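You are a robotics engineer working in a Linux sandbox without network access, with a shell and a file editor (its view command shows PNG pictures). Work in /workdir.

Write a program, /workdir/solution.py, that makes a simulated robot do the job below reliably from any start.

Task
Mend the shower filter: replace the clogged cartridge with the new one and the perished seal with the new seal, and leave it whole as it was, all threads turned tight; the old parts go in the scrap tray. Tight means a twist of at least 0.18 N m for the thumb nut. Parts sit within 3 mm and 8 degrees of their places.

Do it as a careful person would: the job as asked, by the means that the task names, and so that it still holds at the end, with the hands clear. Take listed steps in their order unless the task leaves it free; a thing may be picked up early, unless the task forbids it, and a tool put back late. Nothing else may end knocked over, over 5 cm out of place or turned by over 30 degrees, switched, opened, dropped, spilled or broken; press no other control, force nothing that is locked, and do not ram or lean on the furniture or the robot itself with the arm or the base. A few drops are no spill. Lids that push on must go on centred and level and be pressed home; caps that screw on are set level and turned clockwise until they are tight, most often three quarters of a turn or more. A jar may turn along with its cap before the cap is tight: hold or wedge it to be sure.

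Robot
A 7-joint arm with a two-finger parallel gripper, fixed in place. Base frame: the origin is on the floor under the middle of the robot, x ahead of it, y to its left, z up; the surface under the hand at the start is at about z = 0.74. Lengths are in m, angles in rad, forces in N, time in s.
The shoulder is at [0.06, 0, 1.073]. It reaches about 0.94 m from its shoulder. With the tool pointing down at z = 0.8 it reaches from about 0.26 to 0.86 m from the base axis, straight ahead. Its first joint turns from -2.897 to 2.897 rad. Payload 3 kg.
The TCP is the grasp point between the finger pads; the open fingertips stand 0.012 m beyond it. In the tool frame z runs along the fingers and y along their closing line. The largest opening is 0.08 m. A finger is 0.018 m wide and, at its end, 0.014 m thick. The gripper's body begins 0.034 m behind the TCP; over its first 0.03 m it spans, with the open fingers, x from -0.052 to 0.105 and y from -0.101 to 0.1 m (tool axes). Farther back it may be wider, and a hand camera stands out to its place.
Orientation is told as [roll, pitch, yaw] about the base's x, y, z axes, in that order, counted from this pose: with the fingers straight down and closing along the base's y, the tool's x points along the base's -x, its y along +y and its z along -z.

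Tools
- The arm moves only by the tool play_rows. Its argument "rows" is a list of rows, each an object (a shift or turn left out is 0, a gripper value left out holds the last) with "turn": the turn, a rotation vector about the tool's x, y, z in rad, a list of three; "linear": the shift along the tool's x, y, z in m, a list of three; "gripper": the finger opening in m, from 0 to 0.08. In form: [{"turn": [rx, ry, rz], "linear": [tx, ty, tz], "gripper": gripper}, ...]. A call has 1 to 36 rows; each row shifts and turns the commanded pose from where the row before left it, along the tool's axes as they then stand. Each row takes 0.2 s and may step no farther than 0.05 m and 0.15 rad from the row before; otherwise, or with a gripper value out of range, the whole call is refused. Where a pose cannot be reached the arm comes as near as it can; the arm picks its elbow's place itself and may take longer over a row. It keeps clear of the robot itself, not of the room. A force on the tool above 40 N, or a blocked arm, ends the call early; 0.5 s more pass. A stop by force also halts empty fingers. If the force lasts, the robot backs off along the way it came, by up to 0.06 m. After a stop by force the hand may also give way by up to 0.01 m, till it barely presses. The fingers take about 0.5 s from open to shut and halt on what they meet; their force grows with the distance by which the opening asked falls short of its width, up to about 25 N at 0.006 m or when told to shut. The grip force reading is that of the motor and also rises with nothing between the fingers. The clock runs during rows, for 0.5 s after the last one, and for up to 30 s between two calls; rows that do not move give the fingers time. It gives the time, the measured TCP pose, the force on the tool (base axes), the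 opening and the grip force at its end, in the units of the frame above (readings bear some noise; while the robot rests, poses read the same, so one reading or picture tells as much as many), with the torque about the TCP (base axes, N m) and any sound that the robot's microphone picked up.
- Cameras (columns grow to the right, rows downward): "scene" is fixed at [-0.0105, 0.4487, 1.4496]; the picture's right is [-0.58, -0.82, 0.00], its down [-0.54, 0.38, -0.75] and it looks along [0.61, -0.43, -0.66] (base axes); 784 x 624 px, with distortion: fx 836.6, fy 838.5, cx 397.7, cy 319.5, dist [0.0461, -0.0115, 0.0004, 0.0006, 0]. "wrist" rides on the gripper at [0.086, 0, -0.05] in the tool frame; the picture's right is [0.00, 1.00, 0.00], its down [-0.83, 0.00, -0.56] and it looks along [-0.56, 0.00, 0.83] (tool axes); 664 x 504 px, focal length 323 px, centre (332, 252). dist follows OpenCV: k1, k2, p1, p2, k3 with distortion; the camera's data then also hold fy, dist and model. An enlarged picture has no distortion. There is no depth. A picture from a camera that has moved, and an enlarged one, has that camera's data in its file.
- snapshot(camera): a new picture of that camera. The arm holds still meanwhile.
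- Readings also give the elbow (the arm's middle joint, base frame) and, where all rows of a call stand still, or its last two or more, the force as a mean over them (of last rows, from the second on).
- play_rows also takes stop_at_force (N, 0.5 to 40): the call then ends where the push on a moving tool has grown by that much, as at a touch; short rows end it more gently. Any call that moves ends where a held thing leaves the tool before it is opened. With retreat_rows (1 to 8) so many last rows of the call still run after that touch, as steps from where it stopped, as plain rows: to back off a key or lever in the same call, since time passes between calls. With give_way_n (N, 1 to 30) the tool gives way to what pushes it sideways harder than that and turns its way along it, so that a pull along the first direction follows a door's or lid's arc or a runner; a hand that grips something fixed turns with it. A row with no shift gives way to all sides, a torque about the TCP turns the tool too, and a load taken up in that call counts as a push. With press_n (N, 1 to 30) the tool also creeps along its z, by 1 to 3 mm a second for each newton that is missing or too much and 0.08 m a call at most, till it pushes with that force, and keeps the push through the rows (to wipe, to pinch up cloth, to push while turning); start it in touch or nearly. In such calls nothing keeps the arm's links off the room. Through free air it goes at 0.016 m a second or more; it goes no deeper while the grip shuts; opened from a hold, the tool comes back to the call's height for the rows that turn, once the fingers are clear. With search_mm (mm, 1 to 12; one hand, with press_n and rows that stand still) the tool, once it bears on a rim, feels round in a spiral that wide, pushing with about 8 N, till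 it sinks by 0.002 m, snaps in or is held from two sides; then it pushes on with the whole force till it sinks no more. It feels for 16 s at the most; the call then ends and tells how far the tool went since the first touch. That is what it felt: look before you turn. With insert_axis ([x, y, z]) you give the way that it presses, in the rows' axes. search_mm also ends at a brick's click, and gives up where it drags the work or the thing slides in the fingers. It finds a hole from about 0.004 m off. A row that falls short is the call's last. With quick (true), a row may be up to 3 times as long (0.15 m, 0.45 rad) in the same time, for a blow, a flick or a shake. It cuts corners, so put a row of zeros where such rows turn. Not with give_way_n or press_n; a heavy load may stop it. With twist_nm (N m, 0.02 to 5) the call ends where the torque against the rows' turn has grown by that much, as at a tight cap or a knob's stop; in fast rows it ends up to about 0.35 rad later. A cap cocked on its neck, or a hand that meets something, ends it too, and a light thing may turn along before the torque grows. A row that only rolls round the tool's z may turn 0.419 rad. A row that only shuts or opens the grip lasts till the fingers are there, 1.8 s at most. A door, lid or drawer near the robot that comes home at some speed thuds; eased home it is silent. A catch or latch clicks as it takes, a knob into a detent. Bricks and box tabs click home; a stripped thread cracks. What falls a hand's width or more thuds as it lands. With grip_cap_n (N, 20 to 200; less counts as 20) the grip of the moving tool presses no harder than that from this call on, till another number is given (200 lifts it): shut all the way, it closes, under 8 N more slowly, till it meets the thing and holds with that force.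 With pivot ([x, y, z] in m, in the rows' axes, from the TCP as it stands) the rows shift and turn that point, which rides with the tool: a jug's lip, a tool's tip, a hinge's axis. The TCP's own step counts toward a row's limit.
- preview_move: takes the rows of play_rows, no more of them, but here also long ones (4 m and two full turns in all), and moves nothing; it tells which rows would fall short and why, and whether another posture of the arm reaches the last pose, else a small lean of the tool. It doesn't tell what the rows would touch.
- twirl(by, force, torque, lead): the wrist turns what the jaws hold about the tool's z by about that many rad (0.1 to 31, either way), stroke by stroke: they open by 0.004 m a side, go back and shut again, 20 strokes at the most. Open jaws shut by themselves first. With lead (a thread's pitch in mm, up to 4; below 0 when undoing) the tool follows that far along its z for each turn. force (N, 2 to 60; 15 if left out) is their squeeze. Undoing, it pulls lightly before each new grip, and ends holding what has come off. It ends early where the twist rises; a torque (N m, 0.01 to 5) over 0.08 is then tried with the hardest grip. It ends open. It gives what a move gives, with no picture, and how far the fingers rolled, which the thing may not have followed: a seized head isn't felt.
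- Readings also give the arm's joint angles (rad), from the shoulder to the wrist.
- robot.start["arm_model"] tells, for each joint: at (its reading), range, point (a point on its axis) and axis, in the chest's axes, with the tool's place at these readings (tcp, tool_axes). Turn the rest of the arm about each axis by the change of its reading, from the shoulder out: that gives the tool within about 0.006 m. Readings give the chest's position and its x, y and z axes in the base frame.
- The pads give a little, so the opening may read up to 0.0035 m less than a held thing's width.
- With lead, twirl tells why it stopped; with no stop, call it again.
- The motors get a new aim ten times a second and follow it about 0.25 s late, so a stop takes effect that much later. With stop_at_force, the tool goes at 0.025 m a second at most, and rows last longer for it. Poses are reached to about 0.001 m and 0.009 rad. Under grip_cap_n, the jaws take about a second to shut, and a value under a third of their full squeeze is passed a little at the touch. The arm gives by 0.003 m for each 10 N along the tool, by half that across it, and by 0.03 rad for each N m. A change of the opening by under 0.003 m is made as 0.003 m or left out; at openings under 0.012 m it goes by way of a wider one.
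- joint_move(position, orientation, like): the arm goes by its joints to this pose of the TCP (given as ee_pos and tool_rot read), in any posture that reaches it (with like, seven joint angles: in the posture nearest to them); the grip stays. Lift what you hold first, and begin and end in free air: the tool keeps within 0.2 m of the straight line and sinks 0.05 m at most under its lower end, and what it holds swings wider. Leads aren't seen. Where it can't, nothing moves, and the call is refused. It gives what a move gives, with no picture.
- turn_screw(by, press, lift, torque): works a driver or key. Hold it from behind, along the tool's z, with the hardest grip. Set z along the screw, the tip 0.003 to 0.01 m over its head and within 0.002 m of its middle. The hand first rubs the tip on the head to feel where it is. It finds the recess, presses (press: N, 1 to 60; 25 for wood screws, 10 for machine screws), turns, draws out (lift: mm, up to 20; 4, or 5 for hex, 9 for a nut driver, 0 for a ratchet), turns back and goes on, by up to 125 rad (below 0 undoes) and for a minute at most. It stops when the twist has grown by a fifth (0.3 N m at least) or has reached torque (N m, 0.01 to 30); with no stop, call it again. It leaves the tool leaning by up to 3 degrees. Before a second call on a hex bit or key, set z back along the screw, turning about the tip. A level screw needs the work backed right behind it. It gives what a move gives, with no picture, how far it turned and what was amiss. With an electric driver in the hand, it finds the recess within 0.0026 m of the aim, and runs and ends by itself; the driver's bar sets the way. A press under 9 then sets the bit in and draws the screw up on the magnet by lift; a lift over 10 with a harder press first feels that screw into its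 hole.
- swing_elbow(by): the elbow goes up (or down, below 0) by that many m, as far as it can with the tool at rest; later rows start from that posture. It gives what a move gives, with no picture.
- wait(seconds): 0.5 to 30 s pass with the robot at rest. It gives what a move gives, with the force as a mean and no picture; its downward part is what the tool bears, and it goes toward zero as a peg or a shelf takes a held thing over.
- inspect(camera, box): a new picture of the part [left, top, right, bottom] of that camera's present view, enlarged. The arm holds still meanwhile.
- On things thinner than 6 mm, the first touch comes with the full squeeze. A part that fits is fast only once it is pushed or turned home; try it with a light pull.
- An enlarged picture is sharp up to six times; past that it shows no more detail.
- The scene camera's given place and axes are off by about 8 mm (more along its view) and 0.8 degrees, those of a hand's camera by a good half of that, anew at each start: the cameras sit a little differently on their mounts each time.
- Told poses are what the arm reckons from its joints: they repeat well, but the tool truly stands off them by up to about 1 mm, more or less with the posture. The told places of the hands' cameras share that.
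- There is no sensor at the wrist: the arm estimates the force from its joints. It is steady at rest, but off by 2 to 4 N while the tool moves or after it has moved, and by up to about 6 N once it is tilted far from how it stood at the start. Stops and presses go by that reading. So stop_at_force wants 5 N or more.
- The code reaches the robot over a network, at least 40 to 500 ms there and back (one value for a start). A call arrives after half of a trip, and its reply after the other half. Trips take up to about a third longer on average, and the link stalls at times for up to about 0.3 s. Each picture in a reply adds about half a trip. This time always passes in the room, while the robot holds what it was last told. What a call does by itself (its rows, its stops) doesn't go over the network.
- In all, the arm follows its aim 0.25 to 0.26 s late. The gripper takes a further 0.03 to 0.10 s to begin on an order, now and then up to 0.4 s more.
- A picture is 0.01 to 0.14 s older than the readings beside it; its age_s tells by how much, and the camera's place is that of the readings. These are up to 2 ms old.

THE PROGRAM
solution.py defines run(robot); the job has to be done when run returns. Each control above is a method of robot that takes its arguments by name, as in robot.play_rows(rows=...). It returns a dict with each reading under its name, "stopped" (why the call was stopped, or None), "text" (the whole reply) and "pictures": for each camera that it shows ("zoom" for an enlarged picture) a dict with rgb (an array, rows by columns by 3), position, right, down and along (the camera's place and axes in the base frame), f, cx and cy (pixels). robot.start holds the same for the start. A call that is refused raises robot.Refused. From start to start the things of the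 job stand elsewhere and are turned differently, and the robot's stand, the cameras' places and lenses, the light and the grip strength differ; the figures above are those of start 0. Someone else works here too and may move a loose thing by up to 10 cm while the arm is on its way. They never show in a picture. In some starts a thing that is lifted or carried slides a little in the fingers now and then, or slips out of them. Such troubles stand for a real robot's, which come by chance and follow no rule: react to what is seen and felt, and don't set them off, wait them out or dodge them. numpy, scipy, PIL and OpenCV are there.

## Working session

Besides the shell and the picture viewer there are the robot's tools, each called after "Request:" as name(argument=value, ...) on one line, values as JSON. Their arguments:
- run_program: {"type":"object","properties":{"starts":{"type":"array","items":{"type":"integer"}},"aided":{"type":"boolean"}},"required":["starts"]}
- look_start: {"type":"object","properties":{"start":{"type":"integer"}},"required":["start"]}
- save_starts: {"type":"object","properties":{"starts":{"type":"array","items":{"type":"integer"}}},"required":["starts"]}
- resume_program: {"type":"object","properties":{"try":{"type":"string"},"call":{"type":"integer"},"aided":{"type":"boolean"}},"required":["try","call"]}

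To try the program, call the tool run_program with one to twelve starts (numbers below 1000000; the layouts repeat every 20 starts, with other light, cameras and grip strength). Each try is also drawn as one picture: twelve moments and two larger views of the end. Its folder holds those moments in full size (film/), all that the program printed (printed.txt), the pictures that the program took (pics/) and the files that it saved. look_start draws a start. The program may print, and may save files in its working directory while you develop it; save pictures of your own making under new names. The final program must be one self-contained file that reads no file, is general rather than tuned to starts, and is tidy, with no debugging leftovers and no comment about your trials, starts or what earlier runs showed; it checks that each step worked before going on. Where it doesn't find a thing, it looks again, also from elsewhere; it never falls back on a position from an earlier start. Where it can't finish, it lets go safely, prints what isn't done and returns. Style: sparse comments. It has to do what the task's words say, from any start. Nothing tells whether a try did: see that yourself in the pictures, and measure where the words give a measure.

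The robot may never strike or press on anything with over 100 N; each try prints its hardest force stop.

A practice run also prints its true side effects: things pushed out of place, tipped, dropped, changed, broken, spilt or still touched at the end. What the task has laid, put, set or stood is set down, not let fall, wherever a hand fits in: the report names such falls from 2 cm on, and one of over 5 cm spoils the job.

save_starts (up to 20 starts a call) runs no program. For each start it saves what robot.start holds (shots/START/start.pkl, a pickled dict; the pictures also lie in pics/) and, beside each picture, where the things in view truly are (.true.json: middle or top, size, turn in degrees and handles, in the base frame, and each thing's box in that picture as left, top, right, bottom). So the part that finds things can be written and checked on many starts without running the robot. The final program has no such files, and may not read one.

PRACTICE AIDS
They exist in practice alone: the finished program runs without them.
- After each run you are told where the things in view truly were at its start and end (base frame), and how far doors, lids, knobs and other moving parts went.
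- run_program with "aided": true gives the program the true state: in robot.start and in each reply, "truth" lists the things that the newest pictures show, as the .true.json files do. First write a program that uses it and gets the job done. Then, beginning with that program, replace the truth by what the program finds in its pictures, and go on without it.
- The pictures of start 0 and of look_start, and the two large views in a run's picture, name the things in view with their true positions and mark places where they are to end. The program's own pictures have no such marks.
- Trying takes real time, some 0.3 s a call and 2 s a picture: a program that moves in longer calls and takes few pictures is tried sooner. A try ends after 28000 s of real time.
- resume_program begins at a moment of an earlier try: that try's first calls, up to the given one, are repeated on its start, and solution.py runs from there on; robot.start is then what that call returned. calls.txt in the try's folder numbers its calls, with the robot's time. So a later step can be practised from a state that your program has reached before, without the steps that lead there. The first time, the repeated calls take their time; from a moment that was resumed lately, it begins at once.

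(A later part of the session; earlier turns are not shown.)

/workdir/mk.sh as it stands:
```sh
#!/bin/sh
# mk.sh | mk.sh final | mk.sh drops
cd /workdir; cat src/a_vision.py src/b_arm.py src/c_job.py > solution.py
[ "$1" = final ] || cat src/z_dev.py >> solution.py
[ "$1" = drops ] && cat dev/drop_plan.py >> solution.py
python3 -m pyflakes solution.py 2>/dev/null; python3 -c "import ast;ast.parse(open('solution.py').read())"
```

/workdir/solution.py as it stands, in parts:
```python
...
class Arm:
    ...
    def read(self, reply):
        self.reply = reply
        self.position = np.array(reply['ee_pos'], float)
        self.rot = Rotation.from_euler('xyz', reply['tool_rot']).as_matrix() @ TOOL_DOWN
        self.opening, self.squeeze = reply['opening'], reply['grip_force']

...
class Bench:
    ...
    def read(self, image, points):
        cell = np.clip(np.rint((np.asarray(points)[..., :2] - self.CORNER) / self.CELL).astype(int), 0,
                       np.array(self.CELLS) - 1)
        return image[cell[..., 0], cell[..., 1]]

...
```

```bash
cd /workdir; sed -n 1,400p src/c_job.py
```

```text
@dataclass(eq=False)
class Part:
    name: str
    shape: Shape
    seat: float  # its underside above the table, when it is in the filter
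    hold: float  # the TCP above its underside
    soft: bool = False
    pose: Pose = None

    @property
    def gape(self):
        return min(2 * self.shape.radius + 0.014, 0.08)


LOOKOUTS = (((0.42, 0.10), 0.0), ((0.45, 0.22), 0.6), ((0.47, -0.10), -0.5))
FURTHER_LOOKOUTS = (((0.62, 0.25), 2.9), ((0.65, -0.1), 2.4), ((0.4, 0.4), 1.2), ((0.4, -0.35), -1.2))
HOVER = 0.045
STROKE_FROM, STROKE = -1.4, 4.2
LEAD = PITCH * STROKE / (2 * np.pi)
THREAD = 7 * MM
BEARING_DOWN = 6 * MM  # presses the filter on the table, so that it does not turn with the nut
TIGHT = 0.19
CONVINCING = 0.45  # the twist readings are noisy, so their excess over TIGHT has to add up to this
SURE = 0.45
LOOSE = np.array([0.01] * 3 + [0.3] * 3)


class Job:
    def __init__(self, robot):
        self.robot, self.arm, self.bench = robot, Arm(robot), Bench()
        self.eyes = Eyes(robot, self.arm)
        self.nut = Part('thumb nut', NUT, 0.140, 0.0135)
        self.cover = Part('cover', COVER, 0.045, 0.080)
        self.old_seal = Part('perished seal', seal(GREY), 0.131, 0.0135)
        self.new_seal = Part('new seal', seal(RED), 0.131, 0.0135, soft=True)
        self.old_cartridge = Part('clogged cartridge', cartridge(BROWN), 0.089, 0.0355)
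        self.new_cartridge = Part('new cartridge', cartridge(WHITE), 0.089, 0.0355)
        self.stack = [self.old_cartridge, self.cover, self.old_seal, self.nut]
        self.parts = self.stack + [self.new_cartridge, self.new_seal]
        self.held = self.in_hand = None

    # What stands where

    def on_rod(self, part, rise=0.0):
        return Pose(at(self.bench.plate.xy, self.bench.level + part.seat + part.shape.height / 2 + rise), UP)

    def resting(self, part, xy, axis=UP):
        return Pose(at(xy, self.bench.ground(xy) + part.shape.half_height(axis)), axis)

    def set_plate(self, plate):
        self.bench.plate = plate
        for part in self.stack:
            part.pose = Pose(at(plate.xy, (part.pose or self.on_rod(part)).centre[2]), UP)

    def others(self, part):
        return [p for p in self.parts if p.pose is not None and p is not part and p is not self.held]

    def askew(self):
        """The poses in which the cover can hang on the rod by its rim."""
        middle = at(self.bench.plate.xy, self.bench.level + 0.145)
        return [Pose(middle + 0.023 * side, unit(2 * side + 3 * UP)) for side in map(heading, np.arange(16) * np.pi / 8)]

    def room(self, without=None):
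        things = [(p.shape, p.pose) for p in self.others(without)]
        if self.cover.pose is None and without is not self.cover:
            things += [(COVER, pose) for pose in self.askew()]
        return Room(self.bench, things)

    def held_pose(self):
        arm = self.arm
        return Pose(arm.position + arm.rot @ self.in_hand.centre, arm.rot @ self.in_hand.axis)

    def slant(self):
        """The angle between the held part and the fingers."""
        return self.held.shape.tilt(-self.in_hand.axis)

    def moving_points(self, opening):
        held = [shape_points(self.held.shape, self.in_hand)] if self.held else []
        return np.vstack([hand_points(opening)] + held)

    # Looking

    def look(self):
        view = self.eyes.look()
        if self.held:
            view.hide(shape_points(self.held.shape, self.held_pose()))
        return view

    def look_at(self, part, centre, margin=0.02):
        """A close view of a part, with the parts in front of it masked out."""
        view = self.eyes.look(centre, part.shape.size + margin)
        for other in self.others(part) if part not in self.stack + [self.held] else []:
            if np.linalg.norm(other.pose.centre - view.origin) < np.linalg.norm(centre - view.origin):
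                view.hide(shape_points(other.shape, other.pose))
        return view

    def survey(self):
        """Finds everything, and calibrates the hand's camera on the filter."""
        arm, bench = self.arm, self.bench
        arm.move(at(arm.aim, bench.level + 0.36), speed=0.15, opening=0.08)
        for shift in ((0, 0), (0.05, 0.08), (-0.03, -0.12), (0.1, 0)):
            views = []
            for xy, yaw in LOOKOUTS:
                arm.move(at(np.add(xy, shift), bench.level + 0.36), tool(yaw), speed=0.2, opening=0.08)
                views.append(self.look())
            plate = find_filter(views, bench.level)
            if plate is not None and self.measure_filter(plate, views) and self.find_trays(views):
                break
        else:
            raise Trouble('the filter and the trays were not found')
        bench.survey(views)
        for part in (self.new_cartridge, self.new_seal):
            part.pose = next((self.resting(part, guess.centre) for guess in self.candidates(part, views[2])), None)

    def measure_filter(self, plate, views):
        arm, bench, close = self.arm, self.bench, []
        for yaw, height in ((2.9, 0.26), (1.4, 0.195), (0.0, 0.26), (STROKE_FROM, 0.195)):
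            arm.move(at(plate.xy, bench.level + height), tool(azimuth(plate.xy) + yaw), speed=0.2)
            close.append(self.look())
        views += close
        _, plate, level = calibrate(views, plate, bench.level, 0.0005)
        whole = Pose(at(plate.xy, level + WHOLE_MIDDLE), UP)
        if min(fit_shape(WHOLE, whole, [view], np.zeros(6), reach=0.002).score for view in close) < 0.4:
            return False
        touch = self.old_seal.seat + TIP
        arm.move(at(plate.xy, level + 0.195), opening=self.nut.gape)
        if arm.feel(at(plate.xy, level + touch + 0.01)) or not arm.feel(at(plate.xy, level + touch - 0.014), speed=0.006):
            arm.move(at(plate.xy, level + 0.26))
            return False
        level = arm.position[2] - touch
        arm.move(at(plate.xy, level + 0.195))
        self.eyes.mount, plate, bench.level = calibrate(views, plate, level, 0.0002)
        self.set_plate(plate)
        return True

    def find_trays(self, views):
        bench = self.bench
        bench.tray, green = find_rectangle(views, TRAY_SIZE, bench.level + 0.008, [GREEN], bench.plate.xy, 0.45)
        bench.scrap, metal = find_rectangle(views, SCRAP_SIZE, bench.level + SCRAP_RIM, [METAL], bench.plate.xy, 0.45)
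        return min(green, metal) > 0.35

    def check_plate(self):
        """Measures anew where the filter stands; tells how far it has moved."""
        bench, old = self.bench, self.bench.plate
        for attempt in range(3):
            view = self.look()
            plate, share = fit_plate(old, bench.level, view)
            if share < 0.55:
                rough = find_rectangle([view], PLATE_SIZE, bench.level + PLATE_TOP, [DARK], old.xy, 0.12)[0]
                plate, share = max((plate, share), fit_plate(rough, bench.level, view, 0.012), key=lambda f: f[1])
            if share > SURE:
                self.set_plate(plate)
                return apart(plate.xy, old.xy)
            self.travel(at(old.xy, bench.level + 0.28), tool(azimuth(old.xy) + 1.3 * attempt))
        raise Trouble('the filter is not to be seen')

    def check_scrap(self):
        """Tells how far the scrap tray has moved. A close view shows only a part of it, so a move is measured from higher up."""
        bench, old, views = self.bench, self.bench.scrap, [self.look()]

        def find(reach):
            return find_rectangle(views, SCRAP_SIZE, bench.level + SCRAP_RIM, [METAL], old.xy, reach)

        if find(0.003)[1] < max(find(0.12)[1] - 0.05, 0.25):
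            self.arm.move(self.arm.aim + 0.12 * UP)
            views.append(self.look())
            scrap, score = find(0.14)
            bench.scrap = scrap if score > 0.3 else old
        return apart(bench.scrap.xy, old.xy)

    def axes_at_rest(self, part):
        ends = 1 if part.shape.reversible else 2
        step = np.pi / (16 if part is self.cover else 8)
        return [UP, -UP][:ends] + [heading(a) for a in np.arange(0, ends * np.pi, step)]

    def candidates(self, part, view):
        """Where a loose part may lie by one view, the likeliest place first."""
        shape, bench, room, found = part.shape, self.bench, self.room(part), []
        for other in self.others(part):
            view.hide(shape_points(other.shape, other.pose))
        for spot in blobs(view, shape.colour, bench.level + shape.height / 2):
            if not (0.2 < np.hypot(*spot[:2]) < 0.95 and bench.near_top(spot, 0.03 + shape.height)):
                continue
            for axis in self.axes_at_rest(part):
                guess = slide_shape(shape, self.resting(part, spot, axis), view, 0.02 + shape.size)
                if max(bench.plate.inset(guess.centre), bench.scrap.inset(guess.centre)) < -0.01:
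                    guess.score *= min(1, ground_share(shape, guess, view) / 0.6)
                if guess.score > 0.15 and room.gap(guess.centre[None] + 0.01 * UP) >= 0:
                    found.append(guess)
        found.sort(key=lambda g: -g.score - 0.15 * abs(g.axis[2]))
        return [g for i, g in enumerate(found) if all(apart(g.centre, f.centre) > shape.size for f in found[:i])]

    def refine(self, part, guess, views):
        """Fits a part that rests as guessed."""
        rough = slide_shape(part.shape, guess, views[-1], 0.015)
        slack = np.array([0.005, 0.005, 0.0003, 0, 0, 0.2 * (abs(guess.axis[2]) < 0.9)])
        if 0.15 < abs(guess.axis[2]) < 0.99:
            slack = LOOSE / 2
        pose = max((fit_shape(part.shape, start, views, slack) for start in (guess, rough)), key=lambda p: p.score)
        return pose if rough.score > 0.15 else Pose(guess.centre, guess.axis)

    def recognise(self, part, spot, views):
        """The pose of a part that lies near a place, or None."""
        shape, room = part.shape, self.room(part)

        def merit(pose):
            afloat = pose.centre[2] - self.resting(part, pose.centre, pose.axis).centre[2] > 0.025
            if afloat or room.gap(pose.centre[None] + 0.01 * UP) < 0:
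                return 0.0
            return pose.score + np.mean([slide_shape(shape, pose, view, 0).score for view in views])

        guesses = [slide_shape(shape, self.resting(part, spot, axis), view, 0.025 + 1.4 * shape.size)
                   for axis in self.axes_at_rest(part) for view in views]
        guesses = sorted(guesses, key=lambda g: -g.score - 0.15 * abs(g.axis[2]))[:8]
        best = max((self.refine(part, self.resting(part, g.centre, g.axis), views) for g in guesses), key=merit)
        for guess in guesses[:4] if best.score < 0.7 and guesses[3].score > 0.15 else []:
            leaning = fit_shape(shape, guess, views, LOOSE, reach=0.008)
            if merit(leaning) > merit(best) + 0.2:
                best = leaning
        if part is self.nut:
            facing = max(views, key=lambda v: abs(unit(v.origin - best.centre) @ best.axis))
            towards = best.axis * np.sign((facing.origin - best.centre) @ best.axis)
            best.axis = -towards if hole_contrast(shape, best, facing) > 0.3 else towards
        return best if best.score > SURE and merit(best) > 2 * SURE else None

    def examine(self, part, spot):
        """Looks at a place from two sides; the part's pose there, or None."""
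        views = []
        for position, rot in self.viewpoints(spot, 2):
            with suppress(Blocked):
                self.travel(position, rot, 0.08)
                views.append(self.look_at(part, spot, 0.045))
        return self.recognise(part, spot, views) if views else None

    def look_on_rod(self, part):
        """Looks whether a part is on the rod, hangs on it, or lies beside it on the cover; sets its pose."""
        shape, seat = part.shape, self.on_rod(part)
        self.stack = [p for p in self.stack if p is not part]
        part.pose, rot = None, tool(azimuth(seat.centre))
        height = max(self.bench.level + ROD_TOP + HOVER, self.room().lowest(hand_points(0.08), seat.centre, rot) + 0.02)
        self.travel(at(seat.centre, height), rot, 0.08)
        self.check_plate()
        view = self.eyes.look(seat.centre, shape.size + 0.02)
        guesses = [self.on_rod(part, rise) for rise in np.arange(0, ROD_TOP - part.seat + THREAD / 2, THREAD)]
        for sideways, tilt in ((0.001, 0.02), (0.004, 0.2)):
            slack = np.array([sideways, sideways, 0.005, tilt, tilt, 0])
            pose = max((fit_shape(shape, guess, [view], slack) for guess in guesses), key=lambda p: p.score)
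            if pose.score > SURE and apart(pose.centre, seat.centre) < 0.008:
                part.pose = self.on_rod(part, pose.centre[2] - seat.centre[2])
                self.stack.append(part)
                return
        if part is self.cover:
            pose = max((fit_shape(shape, guess, [view], LOOSE, reach=0.008) for guess in self.askew()), key=lambda p: p.score)
            part.pose = pose if pose.score > SURE else None
        elif self.cover in self.stack and shape.colour != BLUE:
            pose = self.refine(part, slide_shape(shape, seat, view, 0.035), [view])
            part.pose = pose if pose.score > SURE and apart(pose.centre, seat.centre) < COVER.radius else None

    def overviews(self, near):
        """Views of a place, then of the whole table."""
        lookouts = self.viewpoints(at(near, self.bench.level), 2, height=0.22)
        lookouts += [(at(xy, self.bench.level + 0.36), tool(yaw)) for xy, yaw in LOOKOUTS + FURTHER_LOOKOUTS]
        for position, rot in lookouts:
            with suppress(Blocked):
                self.travel(position, rot, 0.08)
            yield self.look()
        yield self.eyes.scene()

    def search(self, part, near):
        """Finds a part that is not where it was."""
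        part.pose, tried = None, []
        if apart(near, self.bench.plate.xy) < 0.04:
            self.look_on_rod(part)
            if part.pose is not None:
                return
        for view in self.overviews(near):
            for guess in self.candidates(part, view)[:2]:
                if sum(apart(guess.centre, spot) < 0.02 for spot in tried) < 2:
                    tried.append(guess.centre)
                    part.pose = self.examine(part, guess.centre)
                    if part.pose is not None:
                        return
        raise Trouble(f'the {part.name} was not found')

    def check_grasp(self):
        """Measures how the held part sits in the fingers."""
        arm, part, known = self.arm, self.held, self.held_pose()
        view = self.look_at(part, known.centre, 0.012)
        sideways = 0 if part is self.old_seal else 0.003
        best = fit_shape(part.shape, known, [view], np.array([sideways, 0.0005, 0.003, 0.01, 0, 0]), arm.rot)
        slack = np.array([0.003, 0.0005, 0.004, 0.02, 0.1, 0])
        if best.score < 0.7:
            for slide, swing in product((0, 0.006, 0.012), (-0.4, -0.2, 0, 0.2, 0.4)):
                spin = turn(swing * arm.rot[:, 1])
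                start = Pose(arm.position + spin @ (known.centre - arm.position) + slide * arm.rot[:, 2], spin @ known.axis)
                fit = fit_shape(part.shape, start, [view], slack, arm.rot)
                best = fit if fit.score > best.score + 0.1 else best
        if best.score > 0.35:
            self.in_hand = Pose((best.centre - arm.position) @ arm.rot, best.axis @ arm.rot, best.score)

    # Planning and moving

    def sightline(self, room, centre, position, rot):
        """Whether the hand's camera sees a place from a pose."""
        eye = position + rot @ self.eyes.place
        line = centre + np.outer(np.linspace(0.15, 1, 20), eye - centre)
        return room.gap(line) >= 0

    def viewpoints(self, spot, count, height=0.09):
        """Poses that see a place from different sides."""
        room, points, options, chosen = self.room(), hand_points(0.08), [], []
        for yaw, back in product(YAWS, (0.0, 0.05, 0.1, 0.2)):
            rot = tool(azimuth(spot) + yaw)
            xy = spot[:2] - back * unit(spot[:2]) * np.sign(np.hypot(*spot[:2]) - 0.5)
            position = at(xy, max(spot[2] + height + back / 2, room.lowest(points, xy, rot) + 0.02))
            ray = unit(((spot - position) @ rot - self.eyes.place) @ self.eyes.axes)
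            if reachable(position, rot) and ray[2] > 0.88:
                hidden = not self.sightline(room, spot + 0.005 * UP, position, rot)
                cost = 0.1 * abs(yaw) + 3 * back + 2 * position[2] + hidden + self.arm.setbacks(position, rot)
                options.append((yaw, position, rot, cost))
        for _ in range(count if options else 0):
            chosen.append(min(options, key=lambda o: o[3] + sum(max(0, 1.5 - abs(o[0] - c[0])) for c in chosen)))
        return [option[1:3] for option in chosen]

    def travel(self, position, rot, opening=None):
        """Goes to a pose over whatever stands on the way; keeps a held part low."""
        arm, room = self.arm, self.room()
        opening = None if self.held else opening
        points = self.moving_points(max(arm.opening, opening or 0))
        start, end = (np.hstack([p, *yaw_and_lean(r, p)]) for p, r in ((arm.aim, arm.aim_rot), (position, rot)))
        count = int(max(apart(start, end) / 0.01, np.abs(end - start)[3:].max() / 0.08)) + 2
        path = np.linspace(start, end, count)
        floor = np.array([room.lowest(points, p, tool(p[3], p[4:])) for p in path]) + 0.015
        if self.held:
            floor = np.maximum(floor, self.bench.level + 0.03 + np.max(points[:, 2]))
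            steps = np.abs(np.subtract.outer(np.arange(count), np.arange(count)))
            path[:, 2] = np.max(floor - 2 * apart(start, end) / count * np.maximum(steps - 1, 0), axis=1)
        else:
            path[:, 2] = np.maximum(path[:, 2], floor.max() + 0.005)
        if opening is not None and abs(opening - arm.opening) > 3 * MM:
            arm.follow(path[:1], 0.12)
        else:
            opening = None
        if arm.follow(np.vstack([path, end]), 0.07 if self.held else 0.16, opening=opening):
            arm.missed.append((position, rot))
            raise Blocked('the arm met something on its way')

    def grasp_points(self, part, rot):
        """Where the TCP can take a part with palm and fingertips clear, the best place first."""
        shape, pose = part.shape, part.pose
        body = shape_points(shape, pose)
        if abs(pose.axis[2]) > 0.97:
            position = pose.centre + (part.hold - shape.height / 2) * pose.axis * np.sign(pose.axis[2])
        else:
            position = pose.centre + max(shape.height / 2 - 0.018, 0) * pose.axis
        position -= rot[:, 2] * max(0, 2 * MM - PALM - np.min((body - position) @ rot[:, 2]))
        position[2] = max(position[2], body[:, 2].min() + 1.4 * MM + tip_depth(rot))
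        places = [position + lift * UP for lift in ((0, 0.007, 0.014) if abs(pose.axis[2]) < 0.3 else (0,))]
        limit = shape.radius + 4 * MM if abs(pose.axis @ rot[:, 1]) > 0.7 else 9 * MM
        return [p for p in places if np.linalg.norm(np.cross(p - pose.centre, pose.axis)) < limit]

    def plan_grasp(self, part, upright):
        """A pose and an opening from which the fingers close across the part, and a free height above it."""
        shape, pose, room, options = part.shape, part.pose, self.room(part), []
        standing = abs(pose.axis[2]) > 0.97
        yaws = azimuth(pose.centre) + YAWS if standing else azimuth(pose.axis) + np.array([0, np.pi])
        choices = [(yaws, LEANS)]
        if standing and (shape.tilt(pose.axis) < 1 or not upright):
            choices.insert(0, (yaws, [0.0]))
        if abs(pose.axis[2]) < 0.3 and part is not self.cover:
            choices.append((yaws + np.pi / 2, LEANS))  # by its ends, to get it out of a tight place
        for choice in choices:
            for yaw, lean in product(*choice):
                rot = tool(yaw, (0, lean))
                for rank, position in enumerate(self.grasp_points(part, rot)):
                    if not (reachable(position, rot) and reachable(position + HOVER * UP, rot)):
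                        continue
                    cost = 0.004 * (abs(lean) + rank) + 0.002 * abs(yaw_and_lean(rot, position)[0] - azimuth(position))
                    cost += 0.02 * upright * stance(shape, Pose((pose.centre - position) @ rot, pose.axis @ rot))[1]
                    cost += 0.01 * (not self.sightline(room, pose.centre + shape.height / 2 * UP, position + HOVER * UP, rot))
                    cost += 0.05 * self.arm.setbacks(position, rot)
                    for play in (0.014, 0.007):
                        opening = shape.width(pose.axis, rot[:, 1]) + play
                        margin = 0.02 if part in self.stack else room.margin(hand_points(opening), position, rot)
                        options.append((margin - cost + play - 0.014, position, rot, opening))
            if any(option[0] > -0.07 for option in options):
                break
        if not options:
            raise Trouble(f'the {part.name} is out of reach')
        _, position, rot, opening = max(options, key=lambda option: option[0])
        hover = HOVER
        while part not in self.stack and room.margin(hand_points(opening), position + hover * UP, rot) < 0:
            hover += 0.02
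        return position, rot, opening, hover

    def release_point(self, xy, rot):
        """Where the TCP is when the held part, or else a fingertip, meets the ground at a place."""
        position = self.resting(self.held, xy, rot @ self.in_hand.axis).centre - rot @ self.in_hand.centre
```

```bash
cd /workdir; sed -n 401,760p src/c_job.py
```

```text
        return at(position, max(position[2], self.bench.ground(xy) + tip_depth(rot)))

    def plan_release(self, spots, lean):
        """The best of some (xy, cost) spots for the held part, and the tool's turn there.

        A part that has to lie gets its top towards the robot, from where the hand can stand it up."""
        room, points, options = self.room(), self.moving_points(self.held.gape), []
        for (xy, cost), yaw in product(spots, YAWS[::2]):
            rot = tool(azimuth(xy) + yaw, (0, lean))
            position = self.release_point(xy, rot)
            if reachable(position, rot) and reachable(position + 2 * HOVER * UP, rot):
                margin = room.margin(points, position + 2 * MM * UP, rot)
                away = 0 if self.held.shape.reversible else rot @ self.in_hand.axis @ heading(azimuth(xy))
                awkward = 0.002 * abs(yaw) + 0.02 * max(away, -0.5) + 0.05 * self.arm.setbacks(position, rot)
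                options.append((margin - cost - awkward, xy, rot))
        if not options:
            raise Trouble(f'there is no place for the {self.held.name}')
        return max(options, key=lambda option: option[0])[1:]

    # Handling

    def close_on(self, part):
        arm = self.arm
        opened, width = arm.opening, part.shape.width(part.pose.axis, arm.rot[:, 1])
        lightly = part.soft and part not in self.stack and width > part.shape.height  # keeps the ring's hole round
        asked = width - 3.6 * MM if lightly else 0
        for _ in range(6 if lightly else 1):
            arm.grip(asked)
            squeeze, fits = arm.squeeze, 0.6 * width < arm.opening < width + 2.5 * MM
            if fits and 2.6 < squeeze < (9 if lightly else np.inf):
                return True
            arm.grip(min(opened, 0.08))
            asked += 0.1 * MM * np.clip(squeeze - 6, -4, 3)
        return False

    def take_hold(self, part):
        arm = self.arm
        centre = (part.pose.centre - arm.position) @ arm.rot
        self.held, self.in_hand, arm.loaded = part, Pose(centre * [1, 0, 1], part.pose.axis @ arm.rot), True

    def let_go(self):
        part, part.pose = self.held, self.held_pose()
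        self.arm.grip(part.gape)
        self.held = None

    def lift_off_rod(self, part):
        arm, start = self.arm, self.arm.aim
        self.take_hold(part)
        self.stack.remove(part)
        if arm.feel(start + (ROD_TOP - part.seat + 0.012) * UP, force=25, speed=0.025) or arm.weight() > 8:
            arm.move(start, speed=0.01)
            self.let_go()
            raise Trouble(f'the {part.name} is stuck')

    def try_to_pick(self, part, upright):
        arm = self.arm
        position, rot, opening, hover = self.plan_grasp(part, upright)
        self.travel(position + hover * UP, rot, opening)
        for height in (hover, 0):
            expected = part.pose
            if part in self.stack:
                if height and self.check_plate() > 4 * MM:
                    return False
            else:
                found = self.refine(part, expected, [self.look_at(part, expected.centre)])
                if found.score < (SURE if height else 0.3):
                    self.search(part, expected.centre)
                    return False
                part.pose = found
                if apart(found.centre, expected.centre) > (6 * MM if height else 3 * MM):
                    return False
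            if height:
                position = position + at(part.pose.centre - expected.centre, 0)
                arm.move(position + hover * UP, rot)
                if arm.feel(position, rot, speed=0.025):
                    arm.move(arm.aim + 1.5 * MM * UP, speed=0.02)
                    if arm.position[2] > position[2] + 4.5 * MM:
                        arm.missed.append((position, rot))
                        return False
        if not self.close_on(part):
            return False
        if part in self.stack:
            self.lift_off_rod(part)
        else:
            self.take_hold(part)
            arm.move(arm.aim + 0.02 * UP, speed=0.03)
        return True

    def set_down(self, xy, rot):
        """Lowers the held part until it touches, and lets go unless it has met something on the way."""
        arm = self.arm
        self.check_grasp()
        position = self.release_point(xy, rot)
        arm.move(position + 0.008 * UP, rot, speed=0.025, touch=8)
        if not arm.feel(position - 0.008 * UP, rot, force=5, speed=0.008):
            arm.feel(position - 0.02 * UP, rot, force=5, speed=0.008)
        if arm.position[2] > position[2] + 0.007 + 0.004 * arm.setbacks(position, rot):
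            arm.missed.append((position, rot))
            arm.move(arm.aim + 0.02 * UP, speed=0.03)
            raise Blocked(f'something is in the way of the {self.held.name}')
        self.let_go()

    def park(self, part):
        """Sets the held part on a free piece of the table, standing if that can be done."""
        spots = self.bench.free_spots(self.room(), self.arm.aim)
        xy, rot = self.plan_release(spots, stance(part.shape, self.in_hand)[0])
        self.travel(self.release_point(xy, rot) + 0.025 * UP, rot)
        self.set_down(xy, rot)
        stands = part.shape.tilt(part.pose.axis) < 0.8
        self.arm.move(self.arm.aim + HOVER * UP)
        part.pose = self.refine(part, self.resting(part, xy), [self.look_at(part, part.pose.centre)])
        if not stands or part.pose.score < SURE:
            self.search(part, xy)

    def scrap_spots(self, part):
        """Places in the scrap tray. The seal goes to one side, to leave the middle to the cartridge."""
        spots = self.bench.scrap.world(box((-0.05, 0.05), (-0.03, 0.03), (0, 0), 0.0101)[:, :2])
        near = [xy for xy in spots if reachable(at(xy, self.bench.level + 0.13), tool(azimuth(xy)))]
        away, weight = (0.045, 0.6) if part is self.old_seal else (0.0, 0.1)
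        return [(xy, weight * abs(apart(xy, np.mean(near, axis=0)) - away)) for xy in near]

    def discard(self, part):
        """Sets the held part in the scrap tray."""
        xy, rot = self.plan_release(self.scrap_spots(part), 0.0)
        self.travel(self.release_point(xy, rot) + 0.04 * UP, rot)
        if self.check_scrap() < 0.008:
            self.set_down(xy, rot)

    def in_scrap(self, part):
        return part not in self.stack and self.bench.scrap.inset(part.pose.centre) > part.shape.radius / 2

    def scrap(self, part):
        """Once an old part is off the filter, the mending can go on without it."""
        try:
            self.bring(part, self.discard, self.in_scrap, upright=False)
        except Trouble as trouble:
            if self.held or part in self.stack:
                raise
            print(f'Not done: the {part.name} may not be in the scrap tray ({trouble}).')

    def lower_onto_rod(self, part, yaw, depth):
        """Lowers the held part over the rod; tells whether it came to less than `depth` above its seat."""
        arm, bench = self.arm, self.bench
        above = ROD_TOP - part.seat + 0.008

        def place(rise, shift=0.0):
            rot = tool(azimuth(bench.plate.xy) + yaw, (0, stance(part.shape, self.in_hand)[0]))
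            position = self.on_rod(part, rise).centre - rot @ self.in_hand.centre + shift
            return at(position, max(position[2], bench.level + ROD_TOP - PALM + 1 * MM)), rot

        def home():
            return self.held_pose().centre[2] < self.on_rod(part, depth).centre[2]

        self.travel(*place(above + 0.008))
        for shift in [0.0, 0.0] + [2 * MM * heading(a) for a in np.arange(4) * np.pi / 2]:
            if self.check_plate() > 4 * MM:
                self.travel(*place(above + 0.008))
                self.check_plate()
            self.check_grasp()
            if self.slant() > 0.15:
                break
            arm.move(*place(above, shift), speed=0.03)
            free_weight = arm.weight()
            if not arm.feel(*place(max(above - 0.016, 0), shift), force=5, speed=0.008):
                if not arm.feel(*place(min(0.005, above - 0.016), shift), speed=0.025):
                    arm.feel(*place(-0.003, shift), force=5, speed=0.008)
            if part.soft:
                arm.wring(above, 22)
            elif part is self.nut or not home():
                arm.spin(-1.2, rate=0.08, press_n=5)
            if home() or arm.held_down(free_weight):
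                return True
            arm.move(at(arm.aim, place(above + 0.008)[0][2]), speed=0.025)
            arm.move(*place(above + 0.008))
        self.park(part)
        return False

    def mount(self, part):
        """Puts the held part on the rod."""
        if self.lower_onto_rod(part, 0.3, self.leeway(part) + 1.5 * MM):
            self.let_go()
            self.search(part, self.bench.plate.xy)

    def leeway(self, part):
        """How far above its seat a part may be let go."""
        return ROD_TOP - part.seat - 5 * MM if part.soft else 2.5 * MM

    def rise(self, part):
        return part.pose.centre[2] - self.on_rod(part).centre[2]

    def mounted(self, part):
        return part in self.stack and self.rise(part) < self.leeway(part)

    def grip_on_rod(self, part, yaw, rise):
        arm = self.arm
        for _ in range(6):
            rot = tool(azimuth(self.bench.plate.xy) + yaw)
            place = self.on_rod(part, rise + part.hold - part.shape.height / 2).centre
            if np.linalg.norm(arm.position - place) < 6 * MM:
                arm.spin(azimuth(place) + yaw - arm.yaw)
            else:
                self.travel(place + 0.04 * UP, rot, part.gape)
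            if self.check_plate() < 4 * MM and not arm.feel(at(self.bench.plate.xy, place[2]), rot, force=8):
                if self.close_on(part):
                    return
            arm.move(arm.aim + 0.04 * UP)
        raise Trouble(f'the {part.name} could not be gripped')

    def fit_seal(self):
        """The seal is a tight fit on the rod, so it is pressed home with a firm grip."""
        arm, seal = self.arm, self.new_seal
        self.bring(seal, self.mount, self.mounted)
        for _ in range(4):
            rise = max(self.rise(seal), 0)
            self.grip_on_rod(seal, 0.3, rise + 1 * MM)
            arm.wring(rise + 0.012, 26)
            arm.grip(seal.gape)
            self.search(seal, self.bench.plate.xy)
            if seal not in self.stack:
                break
            if self.rise(seal) < 2 * MM:
                return
        raise Trouble('the new seal does not go home')

    def bring(self, part, deliver, arrived, upright=True):
        """Takes a part and delivers it, standing it up first if need be, and finding it again if it slips."""
        for _ in range(30):
            try:
                if self.held is part and upright and self.slant() > 0.15:
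                    self.park(part)
                elif self.held is part:
                    deliver(part)
                elif part.pose is None:
                    self.search(part, self.bench.tray.xy)
                elif arrived(part):
                    return
                elif self.try_to_pick(part, upright):
                    self.check_grasp()
            except Dropped:
                self.recover(part)
            except Blocked:
                continue
        raise Trouble(f'the {part.name} could not be put in its place')

    def recover(self, part):
        spot, self.held = self.held_pose().centre, None
        self.arm.grip(0.08)
        self.arm.move(at(self.arm.aim, max(self.arm.aim[2], self.bench.level + 0.12)))
        self.search(part, spot)

    # The thumb nut

    def unscrew(self):
        arm, nut = self.arm, self.nut
        for stroke in range(24):
            self.grip_on_rod(self.nut, STROKE_FROM, min(stroke * LEAD, THREAD))
            if stroke == 0:
                arm.shift(BEARING_DOWN)
            arm.spin(STROKE, LEAD + BEARING_DOWN * (stroke == 0), rate=0.3)
            rise = min((stroke + 1) * LEAD, THREAD)
            nut.pose = self.on_rod(nut, rise)
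            if rise == THREAD:
                self.take_hold(nut)
                if not arm.move(arm.aim + 0.014 * UP, speed=0.01, touch=5):
                    self.stack.remove(nut)
                    return
                self.held = None
            arm.grip(nut.gape)
        raise Trouble('the thumb nut does not come off')

    def take_off_nut(self):
        try:
            self.unscrew()
        except Dropped:
            self.recover(self.nut)
        self.bring(self.nut, self.park, self.parked, upright=False)

    def parked(self, part):
        return part not in self.stack and apart(part.pose.centre, self.bench.plate.xy) > 0.04

    def start_thread(self, nut):
        if self.lower_onto_rod(nut, STROKE_FROM + STROKE, THREAD + 3 * MM):
            self.let_go()
            self.stack.append(nut)

    def tightening_stroke(self, rise, readings):
        """Turns the nut in steps, short ones once it resists. Tells whether it got tight.

        The twist counts from the median of all readings, most of which are of the nut running free."""
        arm, twists, turned, excess = self.arm, [], 0.0, 0.0
        self.grip_on_rod(self.nut, STROKE_FROM + STROKE, rise)
        arm.shift(BEARING_DOWN)
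        while turned < STROKE - 0.1 and excess < CONVINCING:
            step = 0.08 if max(twists[-3:], default=0) > 0.17 else 0.35
            arm.spin(-step, -LEAD * step / STROKE)
            readings.append(arm.twist())
            twists.append(readings[-1] - np.median(readings))
            excess = max(0.0, excess + twists[-1] - TIGHT)
            turned += step
        arm.shift(-BEARING_DOWN)
        arm.grip(self.nut.gape)
        return excess >= CONVINCING

    def tighten(self):
        readings = []
        if not any(self.tightening_stroke(max(THREAD - stroke * LEAD, 0), readings) for stroke in range(16)):
            raise Trouble('the thumb nut does not get tight')
        self.look_on_rod(self.nut)
        if not self.mounted(self.nut):
            raise Trouble('the thumb nut binds before it is home')

    def put_on_nut(self):
        self.bring(self.nut, self.start_thread, lambda nut: nut in self.stack)
        self.tighten()

    # The job

    def steps(self):
        return [
            ('finding the parts', self.survey),
            ('taking off the thumb nut', self.take_off_nut),
            ('scrapping the perished seal', lambda: self.scrap(self.old_seal)),
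            ('taking off the cover', lambda: self.bring(self.cover, self.park, self.parked, False)),
            ('scrapping the clogged cartridge', lambda: self.scrap(self.old_cartridge)),
            ('fitting the new cartridge', lambda: self.bring(self.new_cartridge, self.mount, self.mounted)),
            ('putting back the cover', lambda: self.bring(self.cover, self.mount, self.mounted)),
            ('fitting the new seal', self.fit_seal),
            ('screwing the thumb nut tight', self.put_on_nut),
        ]

    def withdraw(self):
        """Sets down what the hand still holds and lifts it clear."""
        arm = self.arm
        try:
            if self.held:
                self.park(self.held)
        except (Trouble, Dropped, self.robot.Refused):
            arm.loaded = False
            arm.feel(at(arm.aim, self.bench.level + TIP))
        arm.grip(min(arm.opening + 0.014, 0.08))
        arm.move(at(arm.aim, max(arm.aim[2], self.bench.level + 0.25)))


def run(robot):
    job = Job(robot)
    steps = job.steps()
    try:
        while steps:
            steps[0][1]()
            steps.pop(0)
    except (Trouble, robot.Refused) as trouble:
        print(f'Stopped: {trouble}. Not done: {", ".join(name for name, _ in steps)}.')
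    try:
        job.withdraw()
    except (Trouble, robot.Refused) as trouble:
        print(f'The hand is not clear: {trouble}.')
```

```bash
cd /workdir; sed -n 170,215p runs/033_start5/log.txt | cut -c1-260; grep -n "passed its limit" runs/033_start5/log.txt | cut -c200-700
```

```text
    #104 snapshot {'camera': 'wrist'}
    < fit_plate(R([0.6512 0.0606] 95.8), 0.7404, v104) = [R([0.6506 0.061 ] 95.5),1.0000] 
    < check_plate() = 0.0007 R([0.6506 0.061 ] 95.5) TRUE [0.652, 0.06, 0.817] yaw-84.0 tilt0 [0.74, 0.894] @104
    #105 2r  t=197.2 p=[0.6512, 0.0604, 0.9111] r=[0.002, 0.0, 0.098] F=[-0.7, 1.8, 2.5] Tz=-0.09 o=0.0722 g=0.1
    #106 10r {'stop_at_force': 6.0} t=199.9 p=[0.6514, 0.0608, 0.8661] r=[0.002, 0.0, 0.098] F=[1.1, 0.8, 1.7] Tz=0.05 o=0.0722 g=0.1
    #107 2r  t=201.2 p=[0.6514, 0.0607, 0.8657] r=[0.004, 0.0, 0.091] F=[1.6, 1.5, 1.7] Tz=0.04 o=0.0576 g=27.0
    > lift_off_rod(cover)
      #108 25r {'stop_at_force': 25} t=206.8 p=[0.6509, 0.0612, 0.9856] r=[0.002, 0.0, 0.091] F=[-0.3, 2.0, -2.5] Tz=-0.15 o=0.0578 g=26.8
  < try_to_pick = True 
  #109 inspect {'camera': 'wrist', 'box': [106, 140, 552, 478]}
  < check_grasp() = None in_hand P([-0.0007  0.001   0.0375] ax[-0.01  0.01 -1.  ] s0.80) world P([0.6515 0.0623 0.9481] ax[0.01 0.   1.  ] s0.00) TRUE [0.652, 0.061, 0.948] yaw-84.0 tilt0 [0.905, 0.991] @109
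  > park(cover)
    < plan_release([[[ 0.485 -0.06 ],0.0105],[[ 0.47 -0.06],0.0109],[[ 0.47  -0.075],0.0113],[[0 = [[ 0.485 -0.06 ],rot[-0.12  0.    0.  ]] 
    > travel([ 0.4842 -0.0609  0.8461], rot[-0.12  0.    0.  ])
      #110 25r  t=214.0 p=[0.4849, -0.0622, 0.8462] r=[-0.005, 0.005, -0.124] F=[0.7, 2.6, 0.4] Tz=0.05 o=0.0578 g=26.7
    > set_down([ 0.485 -0.06 ], rot[-0.12  0.    0.  ])
      #111 inspect {'camera': 'wrist', 'box': [110, 143, 553, 479]}
      < check_grasp() = None in_hand P([0.     0.0007 0.0373] ax[-0.01  0.01 -1.  ] s0.94) world P([ 0.4848 -0.0617  0.8089] ax[0.01 0.01 1.  ] s0.00) TRUE [0.485, -0.063, 0.809] yaw-97.0 tilt1 [0.765, 0.852] @111
      #112 4r {'stop_at_force': 8} t=215.8 p=[0.485, -0.0618, 0.8286] r=[0.0, -0.003, -0.124] F=[-0.4, 1.3, 1.6] Tz=-0.02 o=0.0578 g=26.8
      #113 10r {'stop_at_force': 5} t=217.9 p=[0.4861, -0.0615, 0.8207] r=[0.0, -0.003, -0.124] F=[-3.4, 0.5, 12.2] Tz=0.01 o=0.0578 g=27.0 stopped in row 7: the force on the tool changed by as much as was asked; the commanded pose now lies on the ro
      #114 2r  t=219.0 p=[0.4853, -0.0611, 0.8218] r=[0.0, -0.002, -0.124] F=[-0.1, 1.0, 0.8] Tz=-0.11 o=0.0578 g=26.9
      #115 6r {'stop_at_force': 5} t=220.3 p=[0.4852, -0.0616, 0.8208] r=[0.0, -0.003, -0.124] F=[-0.9, 1.0, 3.0] Tz=-0.12 o=0.0578 g=26.9 stopped in row 3: the force on the tool passed its limit at 40 N (the readings are from after the stop); the c
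      #116 2r  t=221.6 p=[0.4852, -0.0616, 0.8208] r=[0.0, -0.003, -0.124] F=[-0.7, 0.9, 2.0] Tz=-0.13 o=0.0718 g=0.0
    #117 5r  t=223.2 p=[0.4852, -0.0613, 0.8657] r=[0.0, -0.003, -0.124] F=[0.3, -0.2, -1.6] Tz=-0.12 o=0.0718 g=0.1
    #118 inspect {'camera': 'wrist', 'box': [139, 100, 522, 391]}
    < refine(cover, P([ 0.485  -0.06    0.7834] ax[0. 0. 1.] s0.00), [v118]) = P([ 0.4847 -0.0611  0.7829] ax[-0. -0.  1.] s0.91)  TRUE [0.485, -0.062, 0.783] yaw-97.0 tilt0 [0.74, 0.826] @118
CHECKPOINT 118 4
> bring(clogged cartridge, _, _)
  > try_to_pick(clogged cartridge, False)
    < plan_grasp(clogged cartridge, False) = [[0.6506 0.061  0.8649],rot[0.09 0.   0.  ],0.0580,0.0450] 
    > travel([0.6506 0.061  0.9099], rot[0.09 0.   0.  ], 0.0580)
      #119 5r  t=225.5 p=[0.4852, -0.062, 0.9265] r=[0.0, -0.003, -0.124] F=[-0.2, 0.4, 0.0] Tz=-0.21 o=0.0718 g=0.0
      #120 10r  t=228.3 p=[0.6508, 0.0613, 0.9099] r=[0.0, 0.002, 0.094] F=[-0.4, 0.9, 1.9] Tz=-0.03 o=0.0578 g=0.1
    #121 snapshot {'camera': 'wrist'}
    < fit_plate(R([0.6506 0.061 ] 95.5), 0.7404, v121) = [R([0.6507 0.061 ] 95.6),1.0000] 
    < check_plate() = 0.0001 R([0.6507 0.061 ] 95.6) TRUE [0.652, 0.06, 0.817] yaw-84.0 tilt0 [0.74, 0.894] @121
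    #122 2r  t=229.7 p=[0.6506, 0.0612, 0.9101] r=[0.0, 0.002, 0.094] F=[-0.5, 0.8, 2.0] Tz=-0.03 o=0.0578 g=0.0
    #123 10r {'stop_at_force': 6.0} t=232.3 p=[0.651, 0.061, 0.8648] r=[0.0, 0.002, 0.094] F=[0.3, -0.6, 2.7] Tz=-0.09 o=0.0578 g=0.0
    #124 2r  t=234.1 p=[0.651, 0.0605, 0.8649] r=[-0.002, 0.002, 0.094] F=[0.1, -0.2, 2.6] Tz=-0.08 o=0.0435 g=27.6
    > lift_off_rod(clogged cartridge)
      #125 16r {'stop_at_force': 25} t=238.0 p=[0.6507, 0.0607, 0.9419] r=[-0.002, 0.002, 0.094] F=[0.1, -0.1, -1.0] Tz=-0.1 o=0.0435 g=26.7
  < try_to_pick = True 
  #126 inspect {'camera': 'wrist', 'box': [166, 229, 491, 476]}
  < check_grasp() = None in_hand P([0.0004 0.0012 0.0173] ax[ 0.   -0.01 -1.  ] s0.77) world P([0.6502 0.0618 0.9246] ax[ 0. -0.  1.] s0.00) TRUE [0.651, 0.061, 0.924] yaw-85.0 tilt0 [0.906, 0.942] @126
  > discard(clogged cartridge)
    < plan_release([[[0.6489 0.2325],0.0058],[[0.6453 0.2419],0.0050],[[0.6417 0.2512],0.0042],[ = [[0.6159 0.2627],rot[0.4 0.  0. ]] 
 at 40 N (the readings are from after the stop); the c
```

```bash
cd /workdir; ls runs/033_start5 | head -30; grep -l "passed its limit" runs/0[23]*/log.txt; tail -5 runs/033_start5/calls.txt | cut -c1-200; grep -n "^115\|^ *115" runs/033_start5/calls.txt | cut -c1-400; awk 'length>120 {print FILENAME": "FNR": "length}' src/a_vision.py src/b_arm.py src/c_job.py
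```

```text
calls.txt
ck_0.bin
ck_101.bin
ck_118.bin
ck_157.bin
ck_179.bin
ck_21.bin
ck_250.bin
ck_286.bin
ck_85.bin
film
film.png
log.txt
pics
printed.txt
solution.py
state.pkl
runs/021_start3/log.txt
runs/027_start2/log.txt
runs/028_start1/log.txt
runs/029_start8/log.txt
runs/031_start5/log.txt
runs/031_start7/log.txt
runs/033_start5/log.txt
486 718.4 s play_rows
487 718.5 s snapshot
488 718.8 s inspect
489 720.3 s play_rows
490 722.2 s play_rows
115:115 220.3 s play_rows
src/a_vision.py: 291: 130
src/a_vision.py: 457: 121
src/b_arm.py: 103: 123
src/b_arm.py: 249: 121
src/c_job.py: 63: 121
src/c_job.py: 129: 122
src/c_job.py: 160: 129
src/c_job.py: 255: 126
src/c_job.py: 297: 124
src/c_job.py: 382: 126
```

```bash
cd /workdir; for r in 021_start3 027_start2 028_start1 029_start8 031_start5 031_start7; do echo == $r; grep -B3 "passed its limit" runs/$r/log.txt | cut -c1-215; done
```

```text
== 021_start3
    #227 2r  t=380.2 p=[0.6658, 0.0808, 0.8839] r=[0.0, -0.026, 0.412] F=[-1.5, 0.6, 3.8] Tz=-0.18 o=0.0376 g=0.2
    #228 5r  t=381.8 p=[0.6666, 0.0797, 0.8964] r=[0.007, -0.033, 0.421] F=[-2.3, 0.9, 0.7] Tz=-0.28 o=0.0376 g=0.1
    #229 2r  t=383.0 p=[0.6667, 0.0798, 0.8963] r=[0.007, -0.033, 0.421] F=[-2.2, 0.9, 0.8] Tz=-0.27 o=0.0135 g=0.1
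    #230 8r {'press_n': 20} t=384.9 p=[0.6686, 0.0808, 0.8931] r=[-0.009, -0.04, 0.805] F=[-2.6, 0.1, 1.2] Tz=-0.16 o=0.0135 g=0.1 stops so far: 1, the hardest at 40 N stopped in row 7: the force on the tool passed 
== 027_start2
      #245 2r  t=449.5 p=[0.7958, 0.1471, 0.8662] r=[0.009, -0.002, -0.717] F=[-0.4, -2.7, 6.1] Tz=0.02 o=0.022 g=9.2
    < lower_onto_rod = True 
    #246 2r  t=450.9 p=[0.7958, 0.1471, 0.8661] r=[0.009, 0.0, -0.719] F=[-0.2, -3.0, 5.7] Tz=0.06 o=0.0217 g=36.1
    #247 16r {'press_n': 28} t=452.3 p=[0.7956, 0.1475, 0.8591] r=[0.004, -0.002, -0.595] F=[0.1, 0.8, 1.4] Tz=0.03 o=0.0217 g=36.2 stopped in row 4: the force on the tool passed its limit at 40 N (the readings are 
== 028_start1
> withdraw()
  > park(thumb nut)
    > travel([ 0.4548 -0.0008  0.7781], rot[-0.   -0.   -0.07])
      #1312 23r  t=2624.0 p=[0.3918, 0.0553, 0.8995] r=[0.011, -0.049, 0.372] F=[-2.4, 0.5, -13.3] Tz=-0.13 o=0.0306 g=25.7 stopped in row 12: the force on the tool passed its limit at 44 N (the readings are from af
== 029_start8
    < check_plate() = 0.0003 R([0.601  0.2659] 117.1) TRUE [0.6, 0.266, 0.817] yaw-63.0 tilt0 [0.74, 0.894] @213
    #214 10r {'stop_at_force': 8} t=370.3 p=[0.6006, 0.2658, 0.8862] r=[0.0, 0.004, 0.712] F=[0.1, 0.6, -1.6] Tz=0.37 o=0.0385 g=0.0
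    #215 2r  t=371.5 p=[0.6007, 0.2657, 0.8863] r=[-0.002, 0.004, 0.712] F=[0.4, 0.1, -1.7] Tz=0.35 o=0.0229 g=27.9
  #216 9r {'stop_at_force': 28} t=373.1 p=[0.6011, 0.2659, 0.886] r=[0.0, 0.0, 0.519] F=[-2.7, -1.4, -1.1] Tz=0.37 o=0.0229 g=28.4 stopped in row 5: the force on the tool passed its limit at 40 N (the readings are f
== 031_start5
      < candidates(cover, v194) = [P([0.609  0.0282 0.7833] ax[0. 0. 1.] s0.62),P([ 0.6923 -0.085   0.7833] ax[-0. -0. -1.] s0.51),P([0.6771 0.0005 0.7693] ax[-0. -1.  0.] s0.59),P([ 0.729  -0.1252  0.7693] ax[-0.71
      > examine(cover, [0.609  0.0282 0.7833])
        > travel([0.609  0.0282 0.8973], rot[0.05 0.   0.  ], 0.0800)
          #195 16r  t=366.8 p=[0.6177, 0.0299, 0.9416] r=[0.061, -0.047, 0.032] F=[-0.6, 1.6, 0.8] Tz=-0.13 o=0.08 g=0.1 stopped in row 16: the force on the tool passed its limit at 60 N (the readings are from after
== 031_start7
      < candidates(cover, v151) = [P([0.4827 0.2337 0.7834] ax[0. 0. 1.] s0.53),P([0.5397 0.4285 0.7834] ax[-0. -0. -1.] s0.48),P([0.4318 0.3593 0.7694] ax[ 0.71 -0.71  0.  ] s0.54),P([0.5111 0.3648 0.7694] ax[0.92 
      > examine(cover, [0.4827 0.2337 0.7834])
        > travel([0.4827 0.2337 0.8804], rot[0.45 0.   0.  ], 0.0800)
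          #152 16r  t=263.8 p=[0.4845, 0.2349, 0.9235] r=[-0.028, -0.007, 0.442] F=[-0.3, -0.2, 0.8] Tz=0.05 o=0.0799 g=0.0 stopped in row 15: the force on the tool passed its limit at 42 N (the readings are from af
--
          #191 20r  t=355.4 p=[0.5629, 0.2024, 0.9269] r=[0.0, 0.003, 0.34] F=[0.4, -0.2, 0.2] Tz=0.06 o=0.0799 g=0.0
        #192 inspect {'camera': 'wrist', 'box': [128, 44, 539, 356]}
        > travel([0.5621 0.2019 0.8974], rot[1.94 0.   0.  ], 0.0800)
          #193 16r  t=359.5 p=[0.5628, 0.2024, 0.9055] r=[0.006, 0.006, 1.946] F=[-0.5, 0.7, 0.6] Tz=0.01 o=0.0799 g=0.1 stopped in row 16: the force on the tool passed its limit at 40 N (the readings are from after
```

```bash
cd /workdir; mkdir -p dev/src_033; cp src/*.py dev/src_033/; cat dev/ed.py; ./mk.sh final; python3 - <<'E'
import ast,re,collections
s=open('solution.py').read()
t=ast.parse(s)
defs=[]
for n in ast.walk(t):
    if isinstance(n,(ast.FunctionDef,ast.ClassDef)): defs.append(n.name)
    if isinstance(n,ast.Assign):
        for x in n.targets:
            for y in ast.walk(x):
                if isinstance(y,ast.Name) and y.id.isupper(): defs.append(y.id)
                if isinstance(y,ast.Attribute): defs.append(y.attr)
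for d in sorted(set(defs)):
    c=len(re.findall(r'\b'+d+r'\b',s))
    if c<2: print('unused',d)
# unused params
for n in ast.walk(t):
    if isinstance(n,ast.FunctionDef):
        names={y.id for y in ast.walk(n) if isinstance(y,ast.Name)}
        for a in n.args.args:
            if a.arg not in names: print('param',n.name,a.arg)
E
```

```text
def edit(name, *pairs):
    f=f'/workdir/src/{name}.py'; s=open(f).read()
    for a,b in zip(pairs[::2],pairs[1::2]):
        assert s.count(a)==1,(s.count(a),a)
        s=s.replace(a,b)
    open(f,'w').write(s)
unused run
param refine self
param grasp_points self
param leeway self
```

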